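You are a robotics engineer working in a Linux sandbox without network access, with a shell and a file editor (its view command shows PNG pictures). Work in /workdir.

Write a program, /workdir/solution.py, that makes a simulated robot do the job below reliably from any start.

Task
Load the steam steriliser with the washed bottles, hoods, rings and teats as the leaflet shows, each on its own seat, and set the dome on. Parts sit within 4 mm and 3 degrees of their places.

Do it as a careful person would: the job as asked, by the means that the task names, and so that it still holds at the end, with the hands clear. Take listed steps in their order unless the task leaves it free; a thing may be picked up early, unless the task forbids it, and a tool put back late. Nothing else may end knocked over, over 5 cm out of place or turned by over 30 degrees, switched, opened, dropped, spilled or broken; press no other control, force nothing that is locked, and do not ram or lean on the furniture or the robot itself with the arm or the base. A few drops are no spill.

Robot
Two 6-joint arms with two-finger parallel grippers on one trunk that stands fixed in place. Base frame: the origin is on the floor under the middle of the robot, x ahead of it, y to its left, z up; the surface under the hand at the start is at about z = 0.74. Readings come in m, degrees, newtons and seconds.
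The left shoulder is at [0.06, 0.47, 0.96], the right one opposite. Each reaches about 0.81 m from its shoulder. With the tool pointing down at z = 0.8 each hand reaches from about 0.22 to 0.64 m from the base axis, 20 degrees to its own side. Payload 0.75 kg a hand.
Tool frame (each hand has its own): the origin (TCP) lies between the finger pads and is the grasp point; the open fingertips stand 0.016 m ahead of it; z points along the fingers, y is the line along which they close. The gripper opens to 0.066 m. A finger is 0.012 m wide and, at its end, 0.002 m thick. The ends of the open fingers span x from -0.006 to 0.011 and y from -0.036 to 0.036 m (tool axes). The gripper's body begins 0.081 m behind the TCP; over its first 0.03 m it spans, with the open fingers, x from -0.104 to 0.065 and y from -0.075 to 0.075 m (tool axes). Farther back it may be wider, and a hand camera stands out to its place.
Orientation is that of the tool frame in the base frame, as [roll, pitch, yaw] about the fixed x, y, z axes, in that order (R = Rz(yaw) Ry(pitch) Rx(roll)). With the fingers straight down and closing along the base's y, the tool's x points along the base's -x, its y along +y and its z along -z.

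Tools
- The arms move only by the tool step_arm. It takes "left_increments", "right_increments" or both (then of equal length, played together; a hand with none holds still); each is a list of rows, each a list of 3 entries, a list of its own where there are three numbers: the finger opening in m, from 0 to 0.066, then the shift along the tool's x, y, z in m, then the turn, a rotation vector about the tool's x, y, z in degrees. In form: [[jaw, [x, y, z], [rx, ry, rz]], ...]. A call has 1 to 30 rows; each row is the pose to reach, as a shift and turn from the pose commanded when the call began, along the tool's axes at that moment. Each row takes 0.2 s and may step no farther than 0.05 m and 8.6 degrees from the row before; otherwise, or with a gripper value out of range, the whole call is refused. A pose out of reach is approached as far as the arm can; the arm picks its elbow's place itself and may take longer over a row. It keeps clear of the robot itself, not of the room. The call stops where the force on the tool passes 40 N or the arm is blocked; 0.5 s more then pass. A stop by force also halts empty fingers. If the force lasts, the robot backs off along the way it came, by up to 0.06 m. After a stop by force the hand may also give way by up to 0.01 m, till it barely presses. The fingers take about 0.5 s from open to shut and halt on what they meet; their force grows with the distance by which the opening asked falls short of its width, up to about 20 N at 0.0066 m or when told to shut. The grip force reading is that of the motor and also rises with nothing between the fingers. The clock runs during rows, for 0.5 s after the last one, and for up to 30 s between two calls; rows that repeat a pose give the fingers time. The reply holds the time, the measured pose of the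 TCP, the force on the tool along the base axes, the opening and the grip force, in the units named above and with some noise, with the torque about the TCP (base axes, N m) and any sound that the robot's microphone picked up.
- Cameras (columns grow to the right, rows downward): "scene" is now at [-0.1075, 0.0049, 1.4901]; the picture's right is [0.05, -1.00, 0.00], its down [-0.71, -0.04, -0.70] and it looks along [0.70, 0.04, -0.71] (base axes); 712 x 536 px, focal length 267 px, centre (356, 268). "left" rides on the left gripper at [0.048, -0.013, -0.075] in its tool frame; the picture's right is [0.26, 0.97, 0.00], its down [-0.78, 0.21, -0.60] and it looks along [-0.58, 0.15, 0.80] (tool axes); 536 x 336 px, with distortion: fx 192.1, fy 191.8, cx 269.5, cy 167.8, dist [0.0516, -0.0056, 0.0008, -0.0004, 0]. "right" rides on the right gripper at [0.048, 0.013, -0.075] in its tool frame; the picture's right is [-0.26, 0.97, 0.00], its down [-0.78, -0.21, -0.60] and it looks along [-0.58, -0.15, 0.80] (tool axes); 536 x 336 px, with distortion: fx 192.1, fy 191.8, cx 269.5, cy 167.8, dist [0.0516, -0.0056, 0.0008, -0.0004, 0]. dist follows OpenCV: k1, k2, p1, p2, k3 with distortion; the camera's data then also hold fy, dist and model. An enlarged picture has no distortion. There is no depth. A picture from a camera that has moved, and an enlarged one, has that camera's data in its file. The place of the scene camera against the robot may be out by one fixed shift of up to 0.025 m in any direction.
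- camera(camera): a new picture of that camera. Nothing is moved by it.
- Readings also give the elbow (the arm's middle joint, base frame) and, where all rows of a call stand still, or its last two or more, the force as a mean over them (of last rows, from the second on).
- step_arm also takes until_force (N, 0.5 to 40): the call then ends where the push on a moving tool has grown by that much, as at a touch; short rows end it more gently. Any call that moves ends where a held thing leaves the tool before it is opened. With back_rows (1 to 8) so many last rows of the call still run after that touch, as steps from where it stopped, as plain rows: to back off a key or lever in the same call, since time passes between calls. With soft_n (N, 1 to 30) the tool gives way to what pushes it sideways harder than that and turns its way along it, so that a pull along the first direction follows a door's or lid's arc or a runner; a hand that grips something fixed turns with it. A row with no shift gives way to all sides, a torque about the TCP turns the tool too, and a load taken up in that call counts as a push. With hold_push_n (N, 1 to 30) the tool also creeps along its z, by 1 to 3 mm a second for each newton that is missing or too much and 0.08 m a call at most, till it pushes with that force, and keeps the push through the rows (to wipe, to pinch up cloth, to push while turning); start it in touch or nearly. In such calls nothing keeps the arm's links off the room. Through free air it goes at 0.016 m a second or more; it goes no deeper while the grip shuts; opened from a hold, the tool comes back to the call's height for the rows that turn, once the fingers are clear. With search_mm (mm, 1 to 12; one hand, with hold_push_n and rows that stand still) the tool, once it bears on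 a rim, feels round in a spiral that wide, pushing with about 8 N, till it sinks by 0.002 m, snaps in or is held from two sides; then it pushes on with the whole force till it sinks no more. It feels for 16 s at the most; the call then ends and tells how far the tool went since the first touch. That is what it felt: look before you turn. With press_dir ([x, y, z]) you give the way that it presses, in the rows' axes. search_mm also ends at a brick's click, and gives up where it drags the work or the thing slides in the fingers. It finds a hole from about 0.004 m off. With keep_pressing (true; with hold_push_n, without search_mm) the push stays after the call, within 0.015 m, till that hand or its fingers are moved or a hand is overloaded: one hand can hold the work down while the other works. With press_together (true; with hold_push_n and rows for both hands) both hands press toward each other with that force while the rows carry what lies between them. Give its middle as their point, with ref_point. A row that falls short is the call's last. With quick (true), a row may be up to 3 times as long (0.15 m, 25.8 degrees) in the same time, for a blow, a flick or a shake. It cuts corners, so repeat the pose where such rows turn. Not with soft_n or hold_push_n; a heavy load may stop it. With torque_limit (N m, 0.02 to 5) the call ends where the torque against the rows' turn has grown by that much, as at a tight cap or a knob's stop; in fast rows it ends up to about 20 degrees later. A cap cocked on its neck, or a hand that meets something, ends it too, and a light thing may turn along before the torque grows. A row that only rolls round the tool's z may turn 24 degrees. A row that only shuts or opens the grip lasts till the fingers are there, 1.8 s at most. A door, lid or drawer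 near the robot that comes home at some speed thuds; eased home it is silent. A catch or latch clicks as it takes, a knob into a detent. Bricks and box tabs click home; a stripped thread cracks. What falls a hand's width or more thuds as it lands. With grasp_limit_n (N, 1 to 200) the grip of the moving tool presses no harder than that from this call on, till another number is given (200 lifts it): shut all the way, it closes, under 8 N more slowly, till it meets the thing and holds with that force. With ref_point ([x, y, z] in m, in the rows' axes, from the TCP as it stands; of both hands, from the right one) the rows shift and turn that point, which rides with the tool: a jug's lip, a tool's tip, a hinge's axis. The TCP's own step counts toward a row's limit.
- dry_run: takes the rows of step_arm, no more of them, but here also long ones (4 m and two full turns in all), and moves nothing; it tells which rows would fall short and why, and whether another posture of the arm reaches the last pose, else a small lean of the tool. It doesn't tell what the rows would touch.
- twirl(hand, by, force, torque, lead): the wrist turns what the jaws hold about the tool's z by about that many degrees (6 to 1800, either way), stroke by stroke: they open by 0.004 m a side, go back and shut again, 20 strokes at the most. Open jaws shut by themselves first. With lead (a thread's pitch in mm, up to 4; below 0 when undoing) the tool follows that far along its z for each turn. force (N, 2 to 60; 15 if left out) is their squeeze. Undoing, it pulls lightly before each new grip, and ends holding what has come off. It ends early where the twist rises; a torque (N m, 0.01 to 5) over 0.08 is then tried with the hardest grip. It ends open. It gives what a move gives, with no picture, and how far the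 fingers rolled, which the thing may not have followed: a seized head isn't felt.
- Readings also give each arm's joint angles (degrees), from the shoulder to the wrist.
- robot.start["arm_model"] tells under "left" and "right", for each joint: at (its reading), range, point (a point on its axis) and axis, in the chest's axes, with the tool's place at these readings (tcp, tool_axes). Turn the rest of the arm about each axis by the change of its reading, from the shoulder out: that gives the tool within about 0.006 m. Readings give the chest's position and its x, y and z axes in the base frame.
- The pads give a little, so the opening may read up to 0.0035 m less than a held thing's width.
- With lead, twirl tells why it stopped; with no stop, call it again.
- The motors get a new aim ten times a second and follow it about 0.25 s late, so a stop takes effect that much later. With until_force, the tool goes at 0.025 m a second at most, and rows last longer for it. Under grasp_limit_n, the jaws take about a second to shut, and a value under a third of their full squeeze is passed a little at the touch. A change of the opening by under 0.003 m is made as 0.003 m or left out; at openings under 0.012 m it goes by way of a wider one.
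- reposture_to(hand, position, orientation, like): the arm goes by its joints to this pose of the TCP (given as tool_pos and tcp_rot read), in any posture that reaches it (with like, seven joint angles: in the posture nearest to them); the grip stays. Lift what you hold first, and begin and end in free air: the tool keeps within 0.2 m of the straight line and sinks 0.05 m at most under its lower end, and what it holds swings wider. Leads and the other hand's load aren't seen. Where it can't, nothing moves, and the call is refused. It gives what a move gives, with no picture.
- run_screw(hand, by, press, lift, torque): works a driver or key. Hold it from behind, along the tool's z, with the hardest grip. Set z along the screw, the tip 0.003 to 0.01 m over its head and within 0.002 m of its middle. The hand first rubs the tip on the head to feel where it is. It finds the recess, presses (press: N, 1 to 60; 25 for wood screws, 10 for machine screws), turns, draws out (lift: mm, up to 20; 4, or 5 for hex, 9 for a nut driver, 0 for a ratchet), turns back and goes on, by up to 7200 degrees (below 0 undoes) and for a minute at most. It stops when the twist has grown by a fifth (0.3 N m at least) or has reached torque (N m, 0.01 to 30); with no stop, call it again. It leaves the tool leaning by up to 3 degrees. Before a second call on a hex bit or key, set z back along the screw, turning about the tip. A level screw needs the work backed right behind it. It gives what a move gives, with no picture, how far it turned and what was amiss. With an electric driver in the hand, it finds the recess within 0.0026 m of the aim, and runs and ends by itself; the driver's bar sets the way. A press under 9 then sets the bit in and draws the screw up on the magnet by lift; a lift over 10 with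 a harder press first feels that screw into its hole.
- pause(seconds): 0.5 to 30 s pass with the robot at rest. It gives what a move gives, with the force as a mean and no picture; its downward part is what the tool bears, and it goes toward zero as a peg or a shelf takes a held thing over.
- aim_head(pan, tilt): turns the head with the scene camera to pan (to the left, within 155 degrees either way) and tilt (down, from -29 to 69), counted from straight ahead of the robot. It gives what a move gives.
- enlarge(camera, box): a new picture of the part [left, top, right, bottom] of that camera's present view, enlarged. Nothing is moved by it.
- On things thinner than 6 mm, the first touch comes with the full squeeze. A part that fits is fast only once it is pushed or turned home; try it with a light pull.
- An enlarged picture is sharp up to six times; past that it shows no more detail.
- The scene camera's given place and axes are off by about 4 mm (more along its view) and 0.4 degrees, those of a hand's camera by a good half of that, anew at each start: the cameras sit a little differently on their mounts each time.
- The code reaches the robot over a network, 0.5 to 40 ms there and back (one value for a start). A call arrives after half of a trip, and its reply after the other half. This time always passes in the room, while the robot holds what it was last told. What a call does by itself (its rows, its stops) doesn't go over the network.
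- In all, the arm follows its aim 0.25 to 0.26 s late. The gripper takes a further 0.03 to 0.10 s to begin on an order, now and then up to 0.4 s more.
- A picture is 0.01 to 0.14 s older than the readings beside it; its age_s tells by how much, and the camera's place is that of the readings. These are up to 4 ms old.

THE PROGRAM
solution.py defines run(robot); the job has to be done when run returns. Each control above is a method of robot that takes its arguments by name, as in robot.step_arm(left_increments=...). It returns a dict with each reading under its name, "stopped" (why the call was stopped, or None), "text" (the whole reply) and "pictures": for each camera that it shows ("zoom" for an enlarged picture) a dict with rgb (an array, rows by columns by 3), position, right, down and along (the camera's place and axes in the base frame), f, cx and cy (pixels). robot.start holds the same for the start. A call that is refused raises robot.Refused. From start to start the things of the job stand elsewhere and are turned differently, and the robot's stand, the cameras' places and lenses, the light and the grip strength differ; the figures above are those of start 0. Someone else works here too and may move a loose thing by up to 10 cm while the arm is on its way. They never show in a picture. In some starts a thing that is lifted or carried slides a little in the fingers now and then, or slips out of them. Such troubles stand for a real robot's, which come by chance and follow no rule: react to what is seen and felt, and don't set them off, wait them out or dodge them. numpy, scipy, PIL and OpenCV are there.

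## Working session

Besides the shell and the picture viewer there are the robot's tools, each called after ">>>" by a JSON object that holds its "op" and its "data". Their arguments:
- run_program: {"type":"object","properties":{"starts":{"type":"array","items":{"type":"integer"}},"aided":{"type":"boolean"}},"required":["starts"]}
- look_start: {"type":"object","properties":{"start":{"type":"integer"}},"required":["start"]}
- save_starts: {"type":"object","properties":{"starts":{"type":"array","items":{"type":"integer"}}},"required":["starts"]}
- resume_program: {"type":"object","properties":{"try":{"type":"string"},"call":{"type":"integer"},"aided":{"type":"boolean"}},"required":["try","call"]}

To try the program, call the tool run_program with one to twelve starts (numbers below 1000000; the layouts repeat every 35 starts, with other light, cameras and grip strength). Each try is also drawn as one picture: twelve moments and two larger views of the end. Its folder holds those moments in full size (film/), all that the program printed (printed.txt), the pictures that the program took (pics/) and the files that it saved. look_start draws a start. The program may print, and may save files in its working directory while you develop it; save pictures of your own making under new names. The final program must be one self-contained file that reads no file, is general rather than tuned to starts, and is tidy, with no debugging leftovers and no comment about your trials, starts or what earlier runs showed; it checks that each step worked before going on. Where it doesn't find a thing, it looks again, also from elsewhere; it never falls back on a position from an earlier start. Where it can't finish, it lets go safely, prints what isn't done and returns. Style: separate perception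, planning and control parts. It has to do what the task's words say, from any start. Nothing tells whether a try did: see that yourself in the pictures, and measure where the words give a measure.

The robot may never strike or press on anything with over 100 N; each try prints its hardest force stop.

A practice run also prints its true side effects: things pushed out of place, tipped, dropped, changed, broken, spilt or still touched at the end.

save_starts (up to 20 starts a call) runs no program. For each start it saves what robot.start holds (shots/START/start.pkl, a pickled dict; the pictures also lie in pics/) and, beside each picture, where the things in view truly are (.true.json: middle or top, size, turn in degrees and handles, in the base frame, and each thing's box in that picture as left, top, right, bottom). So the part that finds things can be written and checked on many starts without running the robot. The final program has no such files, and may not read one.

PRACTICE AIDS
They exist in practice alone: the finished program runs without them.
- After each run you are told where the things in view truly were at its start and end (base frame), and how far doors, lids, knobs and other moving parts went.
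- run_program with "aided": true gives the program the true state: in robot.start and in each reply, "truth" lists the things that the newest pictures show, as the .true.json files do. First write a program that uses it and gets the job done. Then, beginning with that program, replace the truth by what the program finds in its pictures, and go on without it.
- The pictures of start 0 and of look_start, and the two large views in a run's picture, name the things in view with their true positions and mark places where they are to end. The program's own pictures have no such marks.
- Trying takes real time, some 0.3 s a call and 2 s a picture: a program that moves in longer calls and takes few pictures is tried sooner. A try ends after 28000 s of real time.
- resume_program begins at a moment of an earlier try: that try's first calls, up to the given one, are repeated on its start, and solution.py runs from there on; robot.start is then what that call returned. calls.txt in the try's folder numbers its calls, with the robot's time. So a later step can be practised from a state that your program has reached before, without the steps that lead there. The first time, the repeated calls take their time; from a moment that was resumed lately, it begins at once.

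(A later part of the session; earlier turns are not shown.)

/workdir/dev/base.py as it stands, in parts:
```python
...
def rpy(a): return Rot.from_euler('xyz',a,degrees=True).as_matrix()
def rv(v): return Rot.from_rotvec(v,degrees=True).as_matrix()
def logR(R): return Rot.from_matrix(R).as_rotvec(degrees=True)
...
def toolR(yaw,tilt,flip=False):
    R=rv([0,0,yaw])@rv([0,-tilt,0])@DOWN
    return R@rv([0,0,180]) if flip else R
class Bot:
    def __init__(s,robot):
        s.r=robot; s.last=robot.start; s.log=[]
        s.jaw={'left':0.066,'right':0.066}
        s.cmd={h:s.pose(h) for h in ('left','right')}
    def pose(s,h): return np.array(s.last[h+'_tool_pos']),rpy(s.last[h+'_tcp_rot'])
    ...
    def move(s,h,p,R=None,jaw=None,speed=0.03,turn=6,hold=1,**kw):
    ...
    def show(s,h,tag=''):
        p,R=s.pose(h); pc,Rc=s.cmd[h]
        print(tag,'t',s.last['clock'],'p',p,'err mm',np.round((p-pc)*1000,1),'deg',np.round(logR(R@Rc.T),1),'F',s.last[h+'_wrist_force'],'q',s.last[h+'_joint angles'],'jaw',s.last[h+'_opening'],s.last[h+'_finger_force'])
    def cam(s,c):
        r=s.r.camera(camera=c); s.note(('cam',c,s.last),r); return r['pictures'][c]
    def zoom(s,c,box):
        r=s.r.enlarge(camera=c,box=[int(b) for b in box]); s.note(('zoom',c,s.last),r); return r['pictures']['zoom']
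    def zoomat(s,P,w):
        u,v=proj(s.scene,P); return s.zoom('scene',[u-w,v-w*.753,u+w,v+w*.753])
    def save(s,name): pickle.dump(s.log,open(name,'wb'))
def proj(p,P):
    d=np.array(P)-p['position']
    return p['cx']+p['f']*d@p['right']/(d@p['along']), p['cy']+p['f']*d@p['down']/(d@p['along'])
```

View /workdir/pics/z1.png

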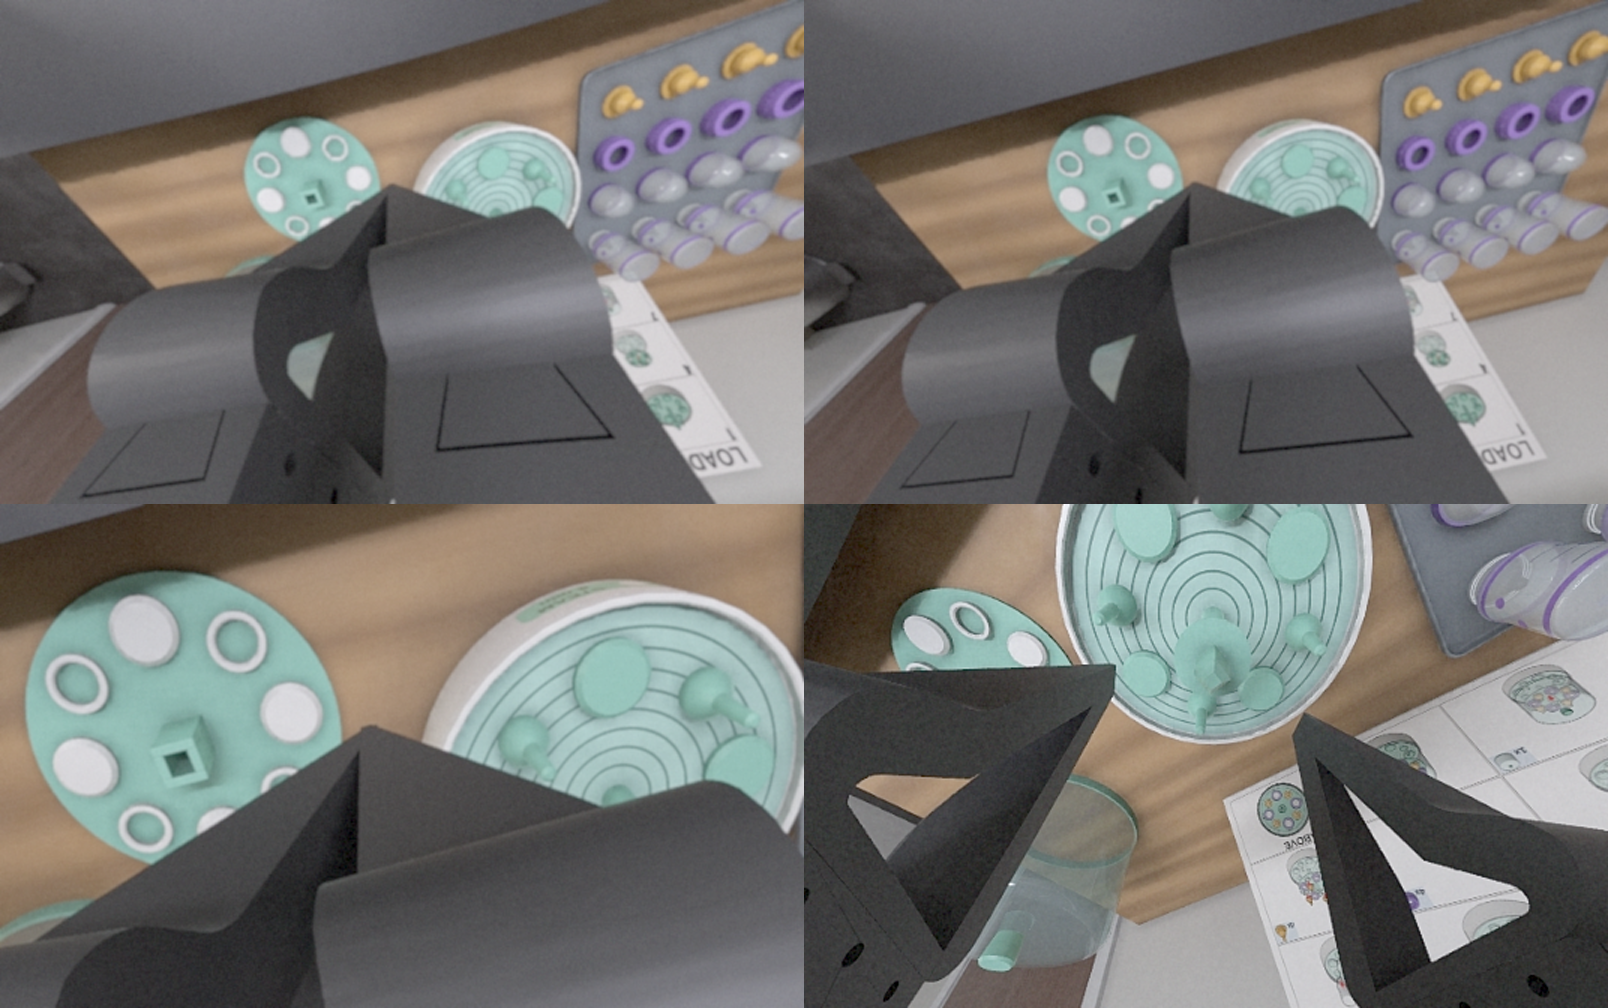

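```bash
cd /workdir; cat > dev/kin.py <<'EOF'
JI=[0,1,3,4,5,6]
def axis_rot(a,ang):
    c,s=np.cos(ang),np.sin(ang); x,y,z=a
    K=np.array([[0,-z,y],[z,0,-x],[-y,x,0]])
    return np.eye(3)+s*K+(1-c)*K@K
class Kin:
    def __init__(s,start,h):
        m=start['arm_model'][h]; C=np.array(start['chest axes']).T; c=np.array(start['chest position'])
        s.q0=np.array(m['at'])[JI]; s.lim=np.array(m['range'])[JI]
        s.pt=np.array(m['point'])[JI]@C.T+c; s.ax=np.array(m['axis'])[JI]@C.T; s.ax/=np.linalg.norm(s.ax,axis=1)[:,None]
        s.p0=C@np.array(m['tcp'])+c; s.R0=Rot.from_matrix(C@np.array(m['tool_axes']).T).as_matrix()
    def chain(s,q):
        R=np.eye(3); t=np.zeros(3); pts=[]; axs=[]
        for i in range(6):
            pts.append(R@s.pt[i]+t); axs.append(R@s.ax[i])
            A=axis_rot(s.ax[i],np.radians(q[i]-s.q0[i]))
            t=t+R@(s.pt[i]-A@s.pt[i]); R=R@A
        return R@s.p0+t,R@s.R0,np.array(pts),np.array(axs)
    def fk(s,q): return s.chain(q)[:2]
    def jac(s,q):
        p,R,pts,axs=s.chain(q)
        return np.vstack([np.cross(axs,p-pts).T,axs.T])
    def ik(s,p,R,q,it=30):
        q=np.array(q,float)
        for _ in range(it):
            pp,RR,pts,axs=s.chain(q)
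            e=np.r_[p-pp,0.2*np.radians(logR(R@RR.T))]
            if np.abs(e).max()<1e-6: break
            J=np.vstack([np.cross(axs,pp-pts).T,0.2*axs.T])
            dq=np.degrees(np.linalg.solve(J.T@J+1e-6*np.eye(6),J.T@e))
            q+=dq*min(1,20/np.abs(dq).max())
        return q,np.abs(e).max()
EOF
cat > dev/a1.py <<'EOF'
exec(open('dev/base.py').read()); exec(open('dev/kin.py').read())
st=pickle.load(open('shots/17/start.pkl','rb'))
for h in ('left','right'):
    k=Kin(st,h); p,R,pts,axs=k.chain(np.zeros(6)); print(h,p,R,pts,axs,sep='\n')
k=Kin(st,'left')
log=pickle.load(open('runs/004_start17/log.pkl','rb'))
for tag,r,cmd in log[-38:]:
    if tag!='move': continue
    q=np.array(r['left_joint angles'])[JI]
    qm,_=k.ik(np.array(r['left_tool_pos']),rpy(r['left_tcp_rot']),q)
    qc,_=k.ik(*cmd['left'],q)
    print(np.round(qc,2),np.round(q-qc,2),np.round(qm-q,2))
EOF
python3 dev/a1.py
```

```text
left
[0.1194 0.4701 1.7598]
[[ 1.      0.0009 -0.0006]
 [-0.0009  1.     -0.0001]
 [ 0.0006  0.0001  1.    ]]
[[0.0598 0.4701 0.912 ]
 [0.0598 0.4701 0.96  ]
 [0.1194 0.47   1.26  ]
 [0.1194 0.4701 1.4601]
 [0.1195 0.4701 1.5601]
 [0.1195 0.4701 1.6648]]
[[ 0.      0.     -1.    ]
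 [ 0.      1.      0.    ]
 [ 0.      1.      0.    ]
 [-0.0002  0.0001 -1.    ]
 [ 0.0001  1.      0.0001]
 [-0.0002  0.0001 -1.    ]]
right
[ 0.1193 -0.4699  1.7598]
[[ 1.     -0.0008 -0.0009]
 [ 0.0008  1.      0.    ]
 [ 0.0009 -0.      1.    ]]
[[ 0.0598 -0.4699  0.9119]
 [ 0.0598 -0.4699  0.96  ]
 [ 0.1193 -0.4699  1.26  ]
 [ 0.1194 -0.4699  1.46  ]
 [ 0.1194 -0.4699  1.5601]
 [ 0.1194 -0.4699  1.6648]]
[[ 0.      0.      1.    ]
 [-0.      1.      0.    ]
 [-0.      1.      0.    ]
 [ 0.     -0.      1.    ]
 [ 0.0001  1.      0.    ]
 [-0.      0.0001  1.    ]]
[53.03 36.38 52.94 -0.   90.72  2.99] [ 0.07  0.52 -0.64 -0.5   0.68  0.21] [ 0.01  0.1  -0.13  0.03 -0.   -0.03]
[52.94 36.55 52.64 -0.   90.85  2.9 ] [ 0.16  0.55 -0.94 -0.5   0.85  0.2 ] [-0.    0.08 -0.12  0.03  0.1  -0.06]
[52.85 36.72 52.34 -0.   90.98  2.82] [ 0.25  0.38 -0.64 -0.5   0.72  0.28] [-0.01  0.1  -0.17  0.03  0.13 -0.06]
[52.77 36.89 52.03 -0.   91.11  2.73] [ 0.23  0.41 -0.53 -0.5   0.69  0.17] [-0.02  0.04 -0.17  0.02  0.09  0.03]
[52.68 37.06 51.73 -0.   91.25  2.64] [ 0.32  0.24 -0.33 -0.5   0.55  0.26] [-0.04  0.08 -0.15  0.02  0.13  0.01]
[52.51 37.42 51.11 -0.   91.51  2.47] [ 0.29  0.18 -0.21 -0.5   0.49  0.23] [-0.07  0.04 -0.08  0.02  0.1  -0.03]
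[52.34 37.77 50.47 -0.   91.79  2.3 ] [ 0.36  0.23 -0.27 -0.5   0.51  0.3 ] [-0.04 -0.02  0.03  0.02 -0.05 -0.1 ]
[52.42 37.59 50.79 -0.   91.65  2.38] [ 0.28  0.41 -0.59 -0.5   0.65  0.12] [-0.07  0.01 -0.03  0.02 -0.02 -0.03]
[52.51 37.42 51.11 -0.   91.51  2.47] [ 0.19  0.58 -0.91 -0.5   0.79  0.03] [-0.08  0.03 -0.06  0.02 -0.01  0.06]
[52.59 37.24 51.42 -0.   91.38  2.56] [ 0.11  0.76 -1.22 -0.5   0.92 -0.06] [-0.08  0.03 -0.04  0.02 -0.03 -0.04]
[52.68 37.06 51.73 -0.   91.25  2.64] [ 0.02  0.94 -1.53 -0.5   1.05 -0.14] [-0.07  0.01  0.01  0.02 -0.06 -0.03]
[52.85 36.72 52.34 -0.   90.98  2.82] [-0.05  1.28 -1.54 -0.5   1.02 -0.12] [-0.02  0.05 -0.02  0.04  0.02 -0.07]
[53.03 36.38 52.94 -0.   90.72  2.99] [-0.03  1.62 -0.84 -0.5   0.38 -0.19] [-0.    0.01 -0.08  0.05  0.03 -0.05]
[52.96 36.15 53.33 -0.   90.56  2.92] [ 0.04  1.85 -0.93 -0.5   0.54 -0.12] [ 0.03  0.03 -0.1  -0.03  0.04 -0.02]
[52.9  35.93 53.72 -0.   90.39  2.86] [ 0.1   1.87 -1.02 -0.5   0.61 -0.06] [ 0.03  0.04 -0.16 -0.03  0.08 -0.02]
[52.83 35.71 54.1  -0.   90.23  2.79] [ 0.17  1.89 -1.   -0.5   0.47  0.01] [ 0.02  0.06 -0.06 -0.03  0.07 -0.03]
[52.76 35.49 54.48 -0.   90.06  2.72] [ 0.24  1.71 -0.78 -0.5   0.44  0.08] [ 0.05  0.05 -0.02 -0.04 -0.07  0.01]
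[52.63 35.06 55.23 -0.   89.74  2.59] [ 0.27  1.74 -0.63 -0.5   0.36  0.11] [-0.04  0.01 -0.09 -0.03  0.04  0.02]
[52.5  34.63 55.97 -0.   89.43  2.46] [ 0.2   1.67 -0.57 -0.5   0.37  0.14] [ 0.   -0.01 -0.05 -0.04  0.02 -0.03]
[52.56 34.85 55.6  -0.   89.59  2.53] [ 0.14  1.35 -0.2  -0.5   0.21  0.07] [-0.01  0.09 -0.08 -0.04  0.05 -0.05]
[52.63 35.06 55.23 -0.   89.74  2.59] [ 0.07  1.14  0.17 -0.5   0.06  0.01] [-0.01 -0.01  0.03 -0.04 -0.06 -0.05]
[52.7  35.27 54.86 -0.   89.9   2.66] [ 0.    0.93  0.14 -0.5   0.1  -0.16] [-0.03  0.06 -0.13  0.05  0.03  0.03]
[52.76 35.49 54.48 -0.   90.06  2.72] [-0.06  0.71  0.02 -0.5   0.14 -0.22] [ 0.    0.02 -0.11  0.03  0.04  0.06]
[52.9  35.93 53.72 -0.   90.39  2.86] [ 0.    0.27  0.18 -0.5   0.01 -0.16] [-0.    0.09 -0.18  0.02  0.15 -0.05]
[53.03 36.38 52.94 -0.   90.72  2.99] [-0.13 -0.18  0.46 -0.5  -0.12 -0.29] [-0.    0.1  -0.2   0.    0.06  0.06]
[53.03 36.38 52.74 -0.   90.92  2.99] [-0.13  0.02 -0.04 -0.5   0.08 -0.29] [ 0.03  0.1  -0.05  0.    0.02  0.08]
[53.03 36.38 52.54 -0.   91.11  2.99] [-0.13  0.22 -0.24 -0.5   0.19 -0.29] [ 0.02  0.08 -0.17  0.    0.05  0.08]
[53.03 36.39 52.34 -0.   91.31  2.99] [-0.13  0.21 -0.04 -0.5  -0.01 -0.29] [ 0.03  0.11 -0.23  0.    0.08  0.08]
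[53.03 36.4  52.14 -0.   91.5   2.99] [-0.13  0.2   0.16 -0.5  -0.   -0.29] [ 0.03  0.16 -0.33  0.01  0.13  0.08]
[53.03 36.41 51.73 -0.   91.9   2.99] [-0.13  0.19 -0.23 -0.5   0.1  -0.29] [ 0.04  0.08 -0.09  0.    0.07  0.09]
[53.03 36.43 51.31 -0.   92.3   2.99] [-0.03  0.27 -0.21 -0.5   0.1  -0.19] [-0.01  0.01 -0.05  0.    0.    0.03]
[53.03 36.42 51.52 -0.   92.1   2.99] [-0.03  0.28 -0.42 -0.5   0.3  -0.19] [-0.   -0.01 -0.02  0.   -0.01  0.04]
[53.03 36.41 51.73 -0.   91.9   2.99] [-0.03  0.29 -0.63 -0.5   0.3  -0.19] [-0.01  0.05 -0.11 -0.    0.11  0.03]
[53.03 36.4  51.93 -0.   91.7   2.99] [-0.03  0.3  -0.83 -0.5   0.4  -0.19] [-0.01 -0.01  0.04 -0.01 -0.07  0.04]
[53.03 36.4  52.14 -0.   91.5   2.99] [-0.03  0.3  -0.94 -0.5   0.5  -0.19] [ 0.    0.01  0.02 -0.01 -0.07  0.05]
[53.03 36.38 52.54 -0.   91.11  2.99] [-0.03  0.32 -0.74 -0.5   0.39 -0.19] [ 0.01  0.03 -0.08 -0.01  0.01  0.06]
[53.03 36.38 52.94 -0.   90.72  2.99] [-0.03  0.32 -0.64 -0.5   0.28 -0.19] [ 0.01  0.11 -0.22 -0.    0.17  0.06]
```

```bash
cd /workdir; cat >> dev/kin.py <<'EOF'
def aik(h,p,R):
    s=-1 if h=='left' else 1
    sh=np.array([0.06,-s*0.47,0.96]); w=np.array(p)-0.1997*R[:,2]-sh
    psi=np.arctan2(w[1],w[0]); r=np.hypot(w[0],w[1]); d=np.hypot(r,w[2])
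    L1=np.hypot(.0596,.3); off=np.arctan2(.0596,.3); L2=.3
    c=(d*d-L1*L1-L2*L2)/(2*L1*L2)
    if abs(c)>1: return None,d
    bend=np.arccos(c); a=np.arctan2(r,w[2])-np.arctan2(L2*np.sin(bend),L1+L2*np.cos(bend))
    q2=a-off; q4=bend+off
    M=(axis_rot([0,0,1],psi)@axis_rot([0,1,0],q2+q4)).T@R
    q6=np.arccos(M[2,2]); q5=np.arctan2(M[1,2],M[0,2]); q7=np.arctan2(M[2,1],-M[2,0])
    return np.degrees([s*psi,q2,q4,s*q5,q6,s*q7]),d
EOF
sed -i 's/s.cmd={h:s.pose(h) for h in/s.cmd={h:(s.pose(h)[0],DOWN) for h in/' dev/base.py
cat > dev/e2.py <<'EOF'
def run(robot):
    b=Bot(robot); b.scene=robot.start['pictures']['scene']
    T={t['name']:np.array(t['centre']) for t in robot.start['truth']}
    S=T['steam steriliser']*[1,1,0]; K=T['upper rack']*[1,1,0]
    b.move('left',[0.25,0.55,1.1]); b.move('right',[0.25,-0.45,1.1])
    b.scene=b.cam('scene')
    b.zoomat(S+[0,0,.8],62); b.zoomat(K+[0,0,.76],59); b.zoomat(S+[0.13,-0.29,.83],70)
    for dx,dy in [(-0.07,0.23),(-0.07,0.38),(0.08,0.23),(0.08,0.38)]: b.zoomat(S+[dx,dy,.77],59)
    def view(h,p,yaw,tilt,at,w=None):
        R=toolR(yaw,tilt); q,d=aik(h,p,R)
        if q is None or d>0.595 or abs(q[4])>120 or abs(q[5])>165 or q[2]>165: print('skip',p,yaw,tilt,d,q); return
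        b.move(h,p,R,hold=3); b.show(h,(yaw,tilt))
        c=b.cam(h)
        if w:
            u,v=proj(c,at); u=np.clip(u,w,536-w); v=np.clip(v,w*.62,336-w*.62); b.zoom(h,[u-w,v-w*.62,u+w,v+w*.62])
    def around(h,C,yaw,tilt,back,z,at,w):
        view(h,C+rv([0,0,yaw])@[-back,0,0]+[0,0,z],yaw,tilt,C+[0,0,at],w)
    h='left'
    b.move(h,S+[-0.05,0.15,1.02])
    for yaw,tilt,back,z in [(-50,0,0,0.98),(-90,0,0.02,0.98),(-120,10,0.02,0.98),(-10,0,0.02,0.98),(20,0,0.02,0.98),(-50,20,0.05,0.98),(-50,25,0.09,0.93),(-80,25,0.09,0.93),(-20,25,0.09,0.93),(-30,40,0.1,0.89),(-30,40,0.1,0.99),(-50,30,-0.03,1.0),(-50,10,0.0,1.05)]:
        around(h,S,yaw,tilt,back,z,0.82,130)
    b.move(h,S+[-0.05,0.2,1.0])
    C=S+[0.0,0.3,0]
    b.move(h,C+[0,0,.98],toolR(0,0))
    around(h,C+[-0.06,0,0],0,0,0,0.87,0.76,110)
    around(h,C+[0.06,0,0],0,0,0,0.89,0.76,110)
    around(h,C+[0.06,0,0],0,25,0.04,0.87,0.78,110)
    b.move(h,C+[0,0,.95])
    b.move(h,C+[0,0.2,.95],toolR(-80,30))
    for dx,z in [(0.115,0.83),(0.035,0.82),(-0.04,0.81),(-0.105,0.81)]:
        view(h,S+[dx,0.48,z],-80,40,S+[dx,0.415,0.77],80)
    b.move(h,S+[0,0.45,1.0],toolR(0,0))
    h='right'
    b.move(h,K+[-0.02,-0.05,1.05],toolR(40,0))
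    b.move(h,K+[-0.02,-0.0,0.98],toolR(40,0))
    for yaw,tilt,back,z in [(40,0,0,0.87),(90,0,0,0.85),(90,25,0.04,0.84),(80,45,0.05,0.82),(10,0,0.0,0.85)]:
        around(h,K,yaw,tilt,back,z,0.76,130)
    b.move(h,K+[0,-0.03,1.0])
    D=S+[0.13,-0.29,0]
    for yaw,tilt,back,z in [(20,0,0.02,1.02),(20,20,0.1,1.02),(50,30,0.08,1.0),(20,45,0.04,0.98)]:
        around(h,D,yaw,tilt,back,z,0.92,90)
    b.save('log.pkl')
EOF
cat dev/base.py dev/kin.py dev/e2.py > solution.py
```

```text
(no output)
```

>>> {"op": "run_program", "data": {"starts": [15], "aided": true}}

```text
start 15: the program ran to its end; ended at 97 s after 103 calls; force stops 0; side effects: none; picture: runs/005_start15/film.png
truly, at the start (base frame, m): steam steriliser middle [0.426, 0.1, 0.832], turned -90.0 degrees; purple washed hood middle [0.461, 0.516, 0.767], turned -90.0 degrees; purple washed ring middle [0.387, 0.516, 0.754], turned -90.0 degrees; purple washed bottle middle [0.543, 0.442, 0.79], turned 90.0 degrees; amber teat middle [0.319, 0.516, 0.765], turned -90.0 degrees; purple washed hood middle [0.461, 0.442, 0.767], turned -90.0 degrees; purple washed ring middle [0.387, 0.442, 0.754], turned -90.0 degrees; amber teat middle [0.319, 0.442, 0.765], turned -90.0 degrees; purple washed bottle middle [0.543, 0.516, 0.79], turned 90.0 degrees; purple washed bottle middle [0.543, 0.368, 0.79], turned 90.0 degrees; purple washed hood middle [0.461, 0.368, 0.767], turned -90.0 degrees; purple washed ring middle [0.387, 0.368, 0.754], turned -90.0 degrees; upper rack middle [0.342, -0.143, 0.762], turned -91.0 degrees; amber teat middle [0.319, 0.368, 0.765], turned -90.0 degrees; purple washed bottle middle [0.543, 0.294, 0.79], turned 90.0 degrees; purple washed hood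 middle [0.461, 0.294, 0.767], turned -90.0 degrees
truly, at the end (base frame, m): steam steriliser middle [0.426, 0.1, 0.832], turned -90.0 degrees; purple washed hood middle [0.461, 0.516, 0.767], turned -90.0 degrees; purple washed ring middle [0.387, 0.516, 0.754], turned -90.0 degrees; purple washed bottle middle [0.543, 0.442, 0.79], turned 90.0 degrees; amber teat middle [0.319, 0.516, 0.765], turned -90.0 degrees; purple washed hood middle [0.461, 0.442, 0.767], turned -90.0 degrees; purple washed ring middle [0.387, 0.442, 0.754], turned -90.0 degrees; amber teat middle [0.319, 0.442, 0.765], turned -90.0 degrees; purple washed bottle middle [0.543, 0.516, 0.79], turned 90.0 degrees; purple washed bottle middle [0.543, 0.368, 0.79], turned 90.0 degrees; purple washed hood middle [0.461, 0.368, 0.767], turned -90.0 degrees; purple washed ring middle [0.387, 0.368, 0.754], turned -90.0 degrees; upper rack middle [0.342, -0.143, 0.762], turned -91.0 degrees; amber teat middle [0.319, 0.368, 0.765], turned -90.0 degrees; purple washed bottle middle [0.543, 0.294, 0.79], turned 90.0 degrees; purple washed hood middle [0.461, 0.294, 0.767], turned -90.0 degrees
err mm [0.  0.6 2.3] deg [ 0.1  0.8 -0.2] F [3.4, 0.0, 1.8] q [12.7, 3.8, 0.0, 123.9, 0.1, 53.1, 12.4] jaw 0.066 0.1
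(0, 0) t 52.9 p [0.4829 0.399  0.888 ] err mm [-3.1 -1.  -2. ] deg [ 0.1  1.  -0.2] F [-5.7, 1.7, -1.1] q [9.5, 20.8, 0.0, 95.1, 0.1, 65.0, 9.2] jaw 0.066 0.1
(0, 25) t 55.1 p [0.4442 0.401  0.8658] err mm [-1.8  1.  -4.2] deg [ 0.4  1.5 -0. ] F [6.1, -1.3, -1.3] q [13.0, 6.2, 0.0, 126.3, -13.0, 25.2, 23.6] jaw 0.066 0.1
(-80, 40) t 62.2 p [0.5381 0.579  0.8279] err mm [-2.9 -1.  -2.1] deg [ 0.2  1.1 -0.4] F [-7.8, -3.9, 1.3] q [-27.1, 45.2, 0.0, 74.2, 38.0, 78.5, -121.0] jaw 0.066 0.1
(-80, 40) t 64.0 p [0.4585 0.5775 0.812 ] err mm [-2.5 -2.5 -8. ] deg [-0.6  1.7 -0.1] F [7.0, 3.4, -3.3] q [-31.7, 36.4, 0.0, 95.8, 38.5, 71.5, -131.8] jaw 0.066 0.0
(-80, 40) t 65.7 p [0.3848 0.5766 0.806 ] err mm [-1.2 -3.4 -4. ] deg [-0.7  1.3  0. ] F [3.8, 3.7, -3.2] q [-37.5, 29.3, 0.0, 112.1, 38.2, 66.6, -141.5] jaw 0.066 0.1
(-80, 40) t 67.5 p [0.3215 0.5772 0.8088] err mm [ 0.5 -2.8 -1.2] deg [-0.8  0.9 -0.1] F [3.5, 2.2, -3.1] q [-44.3, 23.4, 0.0, 123.5, 35.9, 64.5, -149.0] jaw 0.066 0.1
(40, 0) t 77.2 p [ 0.3427 -0.1437  0.8786] err mm [ 0.7 -0.7  8.6] deg [-0.   0.4  0.2] F [0.6, 0.8, 2.4] q [49.0, 21.8, 0.0, 95.6, 0.2, 62.9, 8.7] jaw 0.066 0.0
(90, 0) t 80.1 p [ 0.3424 -0.1439  0.8584] err mm [ 0.4 -0.9  8.4] deg [ 0.   0.1 -0.1] F [1.1, 0.3, 2.3] q [49.1, 23.4, 0.0, 97.3, 0.0, 59.4, -40.9] jaw 0.066 0.0
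(90, 25) t 82.2 p [ 0.3403 -0.1841  0.8407] err mm [-1.7 -1.1  0.7] deg [-0.9  1.   0.2] F [5.2, 3.3, -1.9] q [35.7, 15.2, 0.0, 119.4, 34.8, 36.8, -80.9] jaw 0.066 0.1
(80, 45) t 84.2 p [ 0.3336 -0.1925  0.8282] err mm [ 0.3 -0.3  8.2] deg [-0.  -0.1  0.3] F [0.9, 0.8, 1.2] q [29.1, 16.0, 0.0, 135.1, 94.8, 33.4, -137.2] jaw 0.066 0.1
(10, 0) t 88.2 p [ 0.3401 -0.1461  0.8555] err mm [-1.9 -3.1  5.5] deg [-0.5  0.5  0.2] F [-3.3, -3.7, 0.0] q [49.1, 23.6, 0.0, 97.7, 0.1, 59.5, 38.8] jaw 0.066 0.0
skip [ 0.5372 -0.1968  1.02  ] 20 0 0.6081002900824503 None
(20, 20) t 92.2 p [ 0.4598 -0.2254  1.0149] err mm [-2.2 -1.2 -5.1] deg [-1.1  2.1  0. ] F [0.2, 0.0, -1.7] q [33.3, 10.3, 0.0, 87.3, -4.7, 65.4, 14.5] jaw 0.066 0.1
(50, 30) t 94.5 p [ 0.5049 -0.2528  1.0057] err mm [ 0.3 -1.5  5.7] deg [-0.4  0.3  0. ] F [-0.3, -0.6, 2.2] q [20.4, 10.7, 0.0, 91.6, 17.8, 52.8, -37.3] jaw 0.066 0.1
(20, 45) t 96.9 p [ 0.5188 -0.2049  0.9874] err mm [ 0.4 -1.2  7.4] deg [-0.2  0.6  0.4] F [0.4, -0.4, 3.2] q [33.4, 10.9, 0.0, 101.4, -21.3, 25.7, 28.7] jaw 0.066 0.1
```

```bash
cd /workdir; cat > dev/mont.py <<'EOF'
import sys,cv2,numpy as np,glob,os
def montage(ims,cols,w,out,labels=None,gamma=1.0):
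    h=int(round(w*ims[0].shape[0]/ims[0].shape[1])); t=[]
    for i,im in enumerate(ims):
        s=min(w/im.shape[1],h/im.shape[0])
        r=cv2.resize(im,None,fx=s,fy=s,interpolation=cv2.INTER_AREA if s<1 else cv2.INTER_CUBIC)[:h,:w]
        if gamma!=1: r=(255*(r/255.)**gamma).astype('uint8')
        c=np.zeros((h,w,3),'uint8'); c[:r.shape[0],:r.shape[1]]=r
        if labels: cv2.putText(c,str(labels[i]),(3,14),0,0.45,(0,255,255),1)
        t.append(c)
    while len(t)%cols: t.append(np.zeros_like(t[0]))
    cv2.imwrite(out,np.vstack([np.hstack(t[i:i+cols]) for i in range(0,len(t),cols)]))
if __name__=='__main__':
    d,cols,w=sys.argv[1],int(sys.argv[2]),int(sys.argv[3])
    fs=[]
    for a in sys.argv[4:]:
        fs+=sorted(glob.glob(f'{d}/{int(a):03d}_*.png')) if a.isdigit() else sorted(glob.glob(f'{d}/{a}'))
    montage([cv2.imread(f) for f in fs],cols,w,'/workdir/pics/m.png',[os.path.basename(f)[:-4] for f in fs],0.75)
EOF
ls runs/005_start15/pics | grep png | tr '\n' ' '; python3 dev/mont.py runs/005_start15/pics 3 536 '0[12]*_zoom.png' '0[34]*_zoom.png'
```

```text
000_left.png 000_right.png 000_scene.png 004_scene.png 005_zoom.png 006_zoom.png 007_zoom.png 008_zoom.png 009_zoom.png 010_zoom.png 011_zoom.png 015_left.png 016_zoom.png 018_left.png 019_zoom.png 021_left.png 022_zoom.png 025_left.png 026_zoom.png 028_left.png 029_zoom.png 032_left.png 033_zoom.png 035_left.png 036_zoom.png 038_left.png 039_zoom.png 042_left.png 043_zoom.png 045_left.png 046_zoom.png 048_left.png 049_zoom.png 052_left.png 053_zoom.png 055_left.png 056_zoom.png 061_left.png 062_zoom.png 064_left.png 065_zoom.png 068_left.png 069_zoom.png 074_left.png 075_zoom.png 077_left.png 078_zoom.png 080_left.png 081_zoom.png 084_left.png 085_zoom.png 091_right.png 092_zoom.png 095_right.png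 096_zoom.png 098_right.png 099_zoom.png 101_right.png 102_zoom.png 105_right.png 106_zoom.png 109_right.png 110_zoom.png 113_right.png 114_zoom.png 116_right.png 117_zoom.png 
```

View /workdir/pics/m.png

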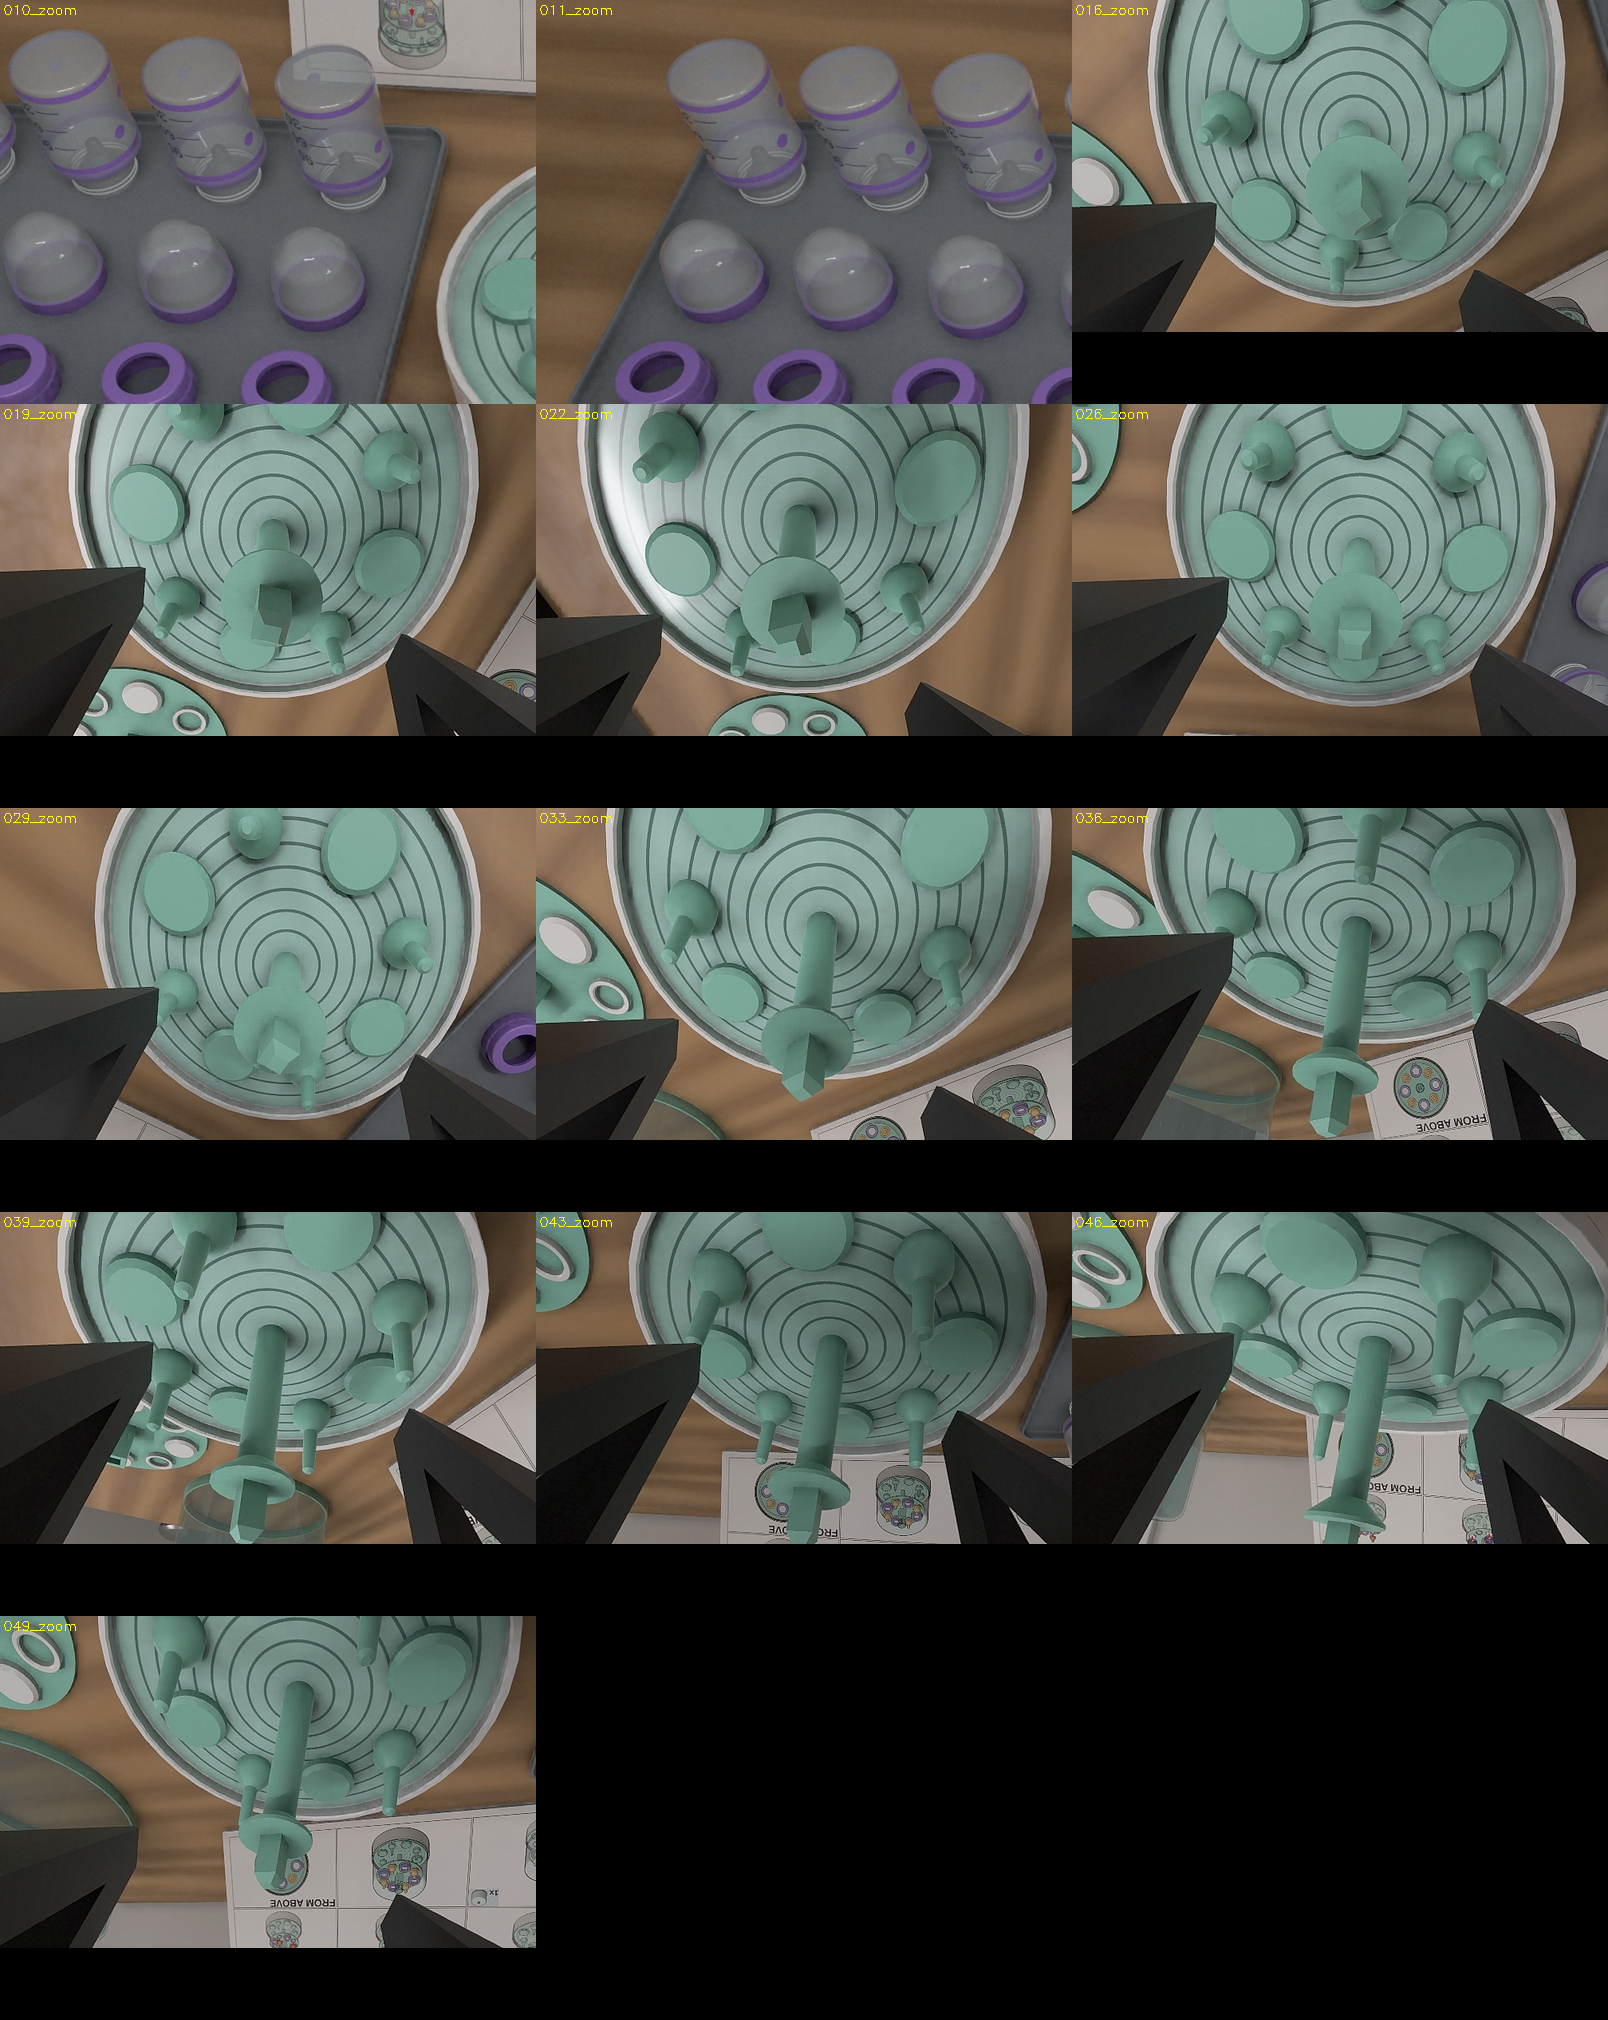

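```bash
cd /workdir; python3 dev/mont.py runs/005_start15/pics 3 536 62 65 69 75 78 81 85 92 99 102 110 117
```

```text
(no output)
```

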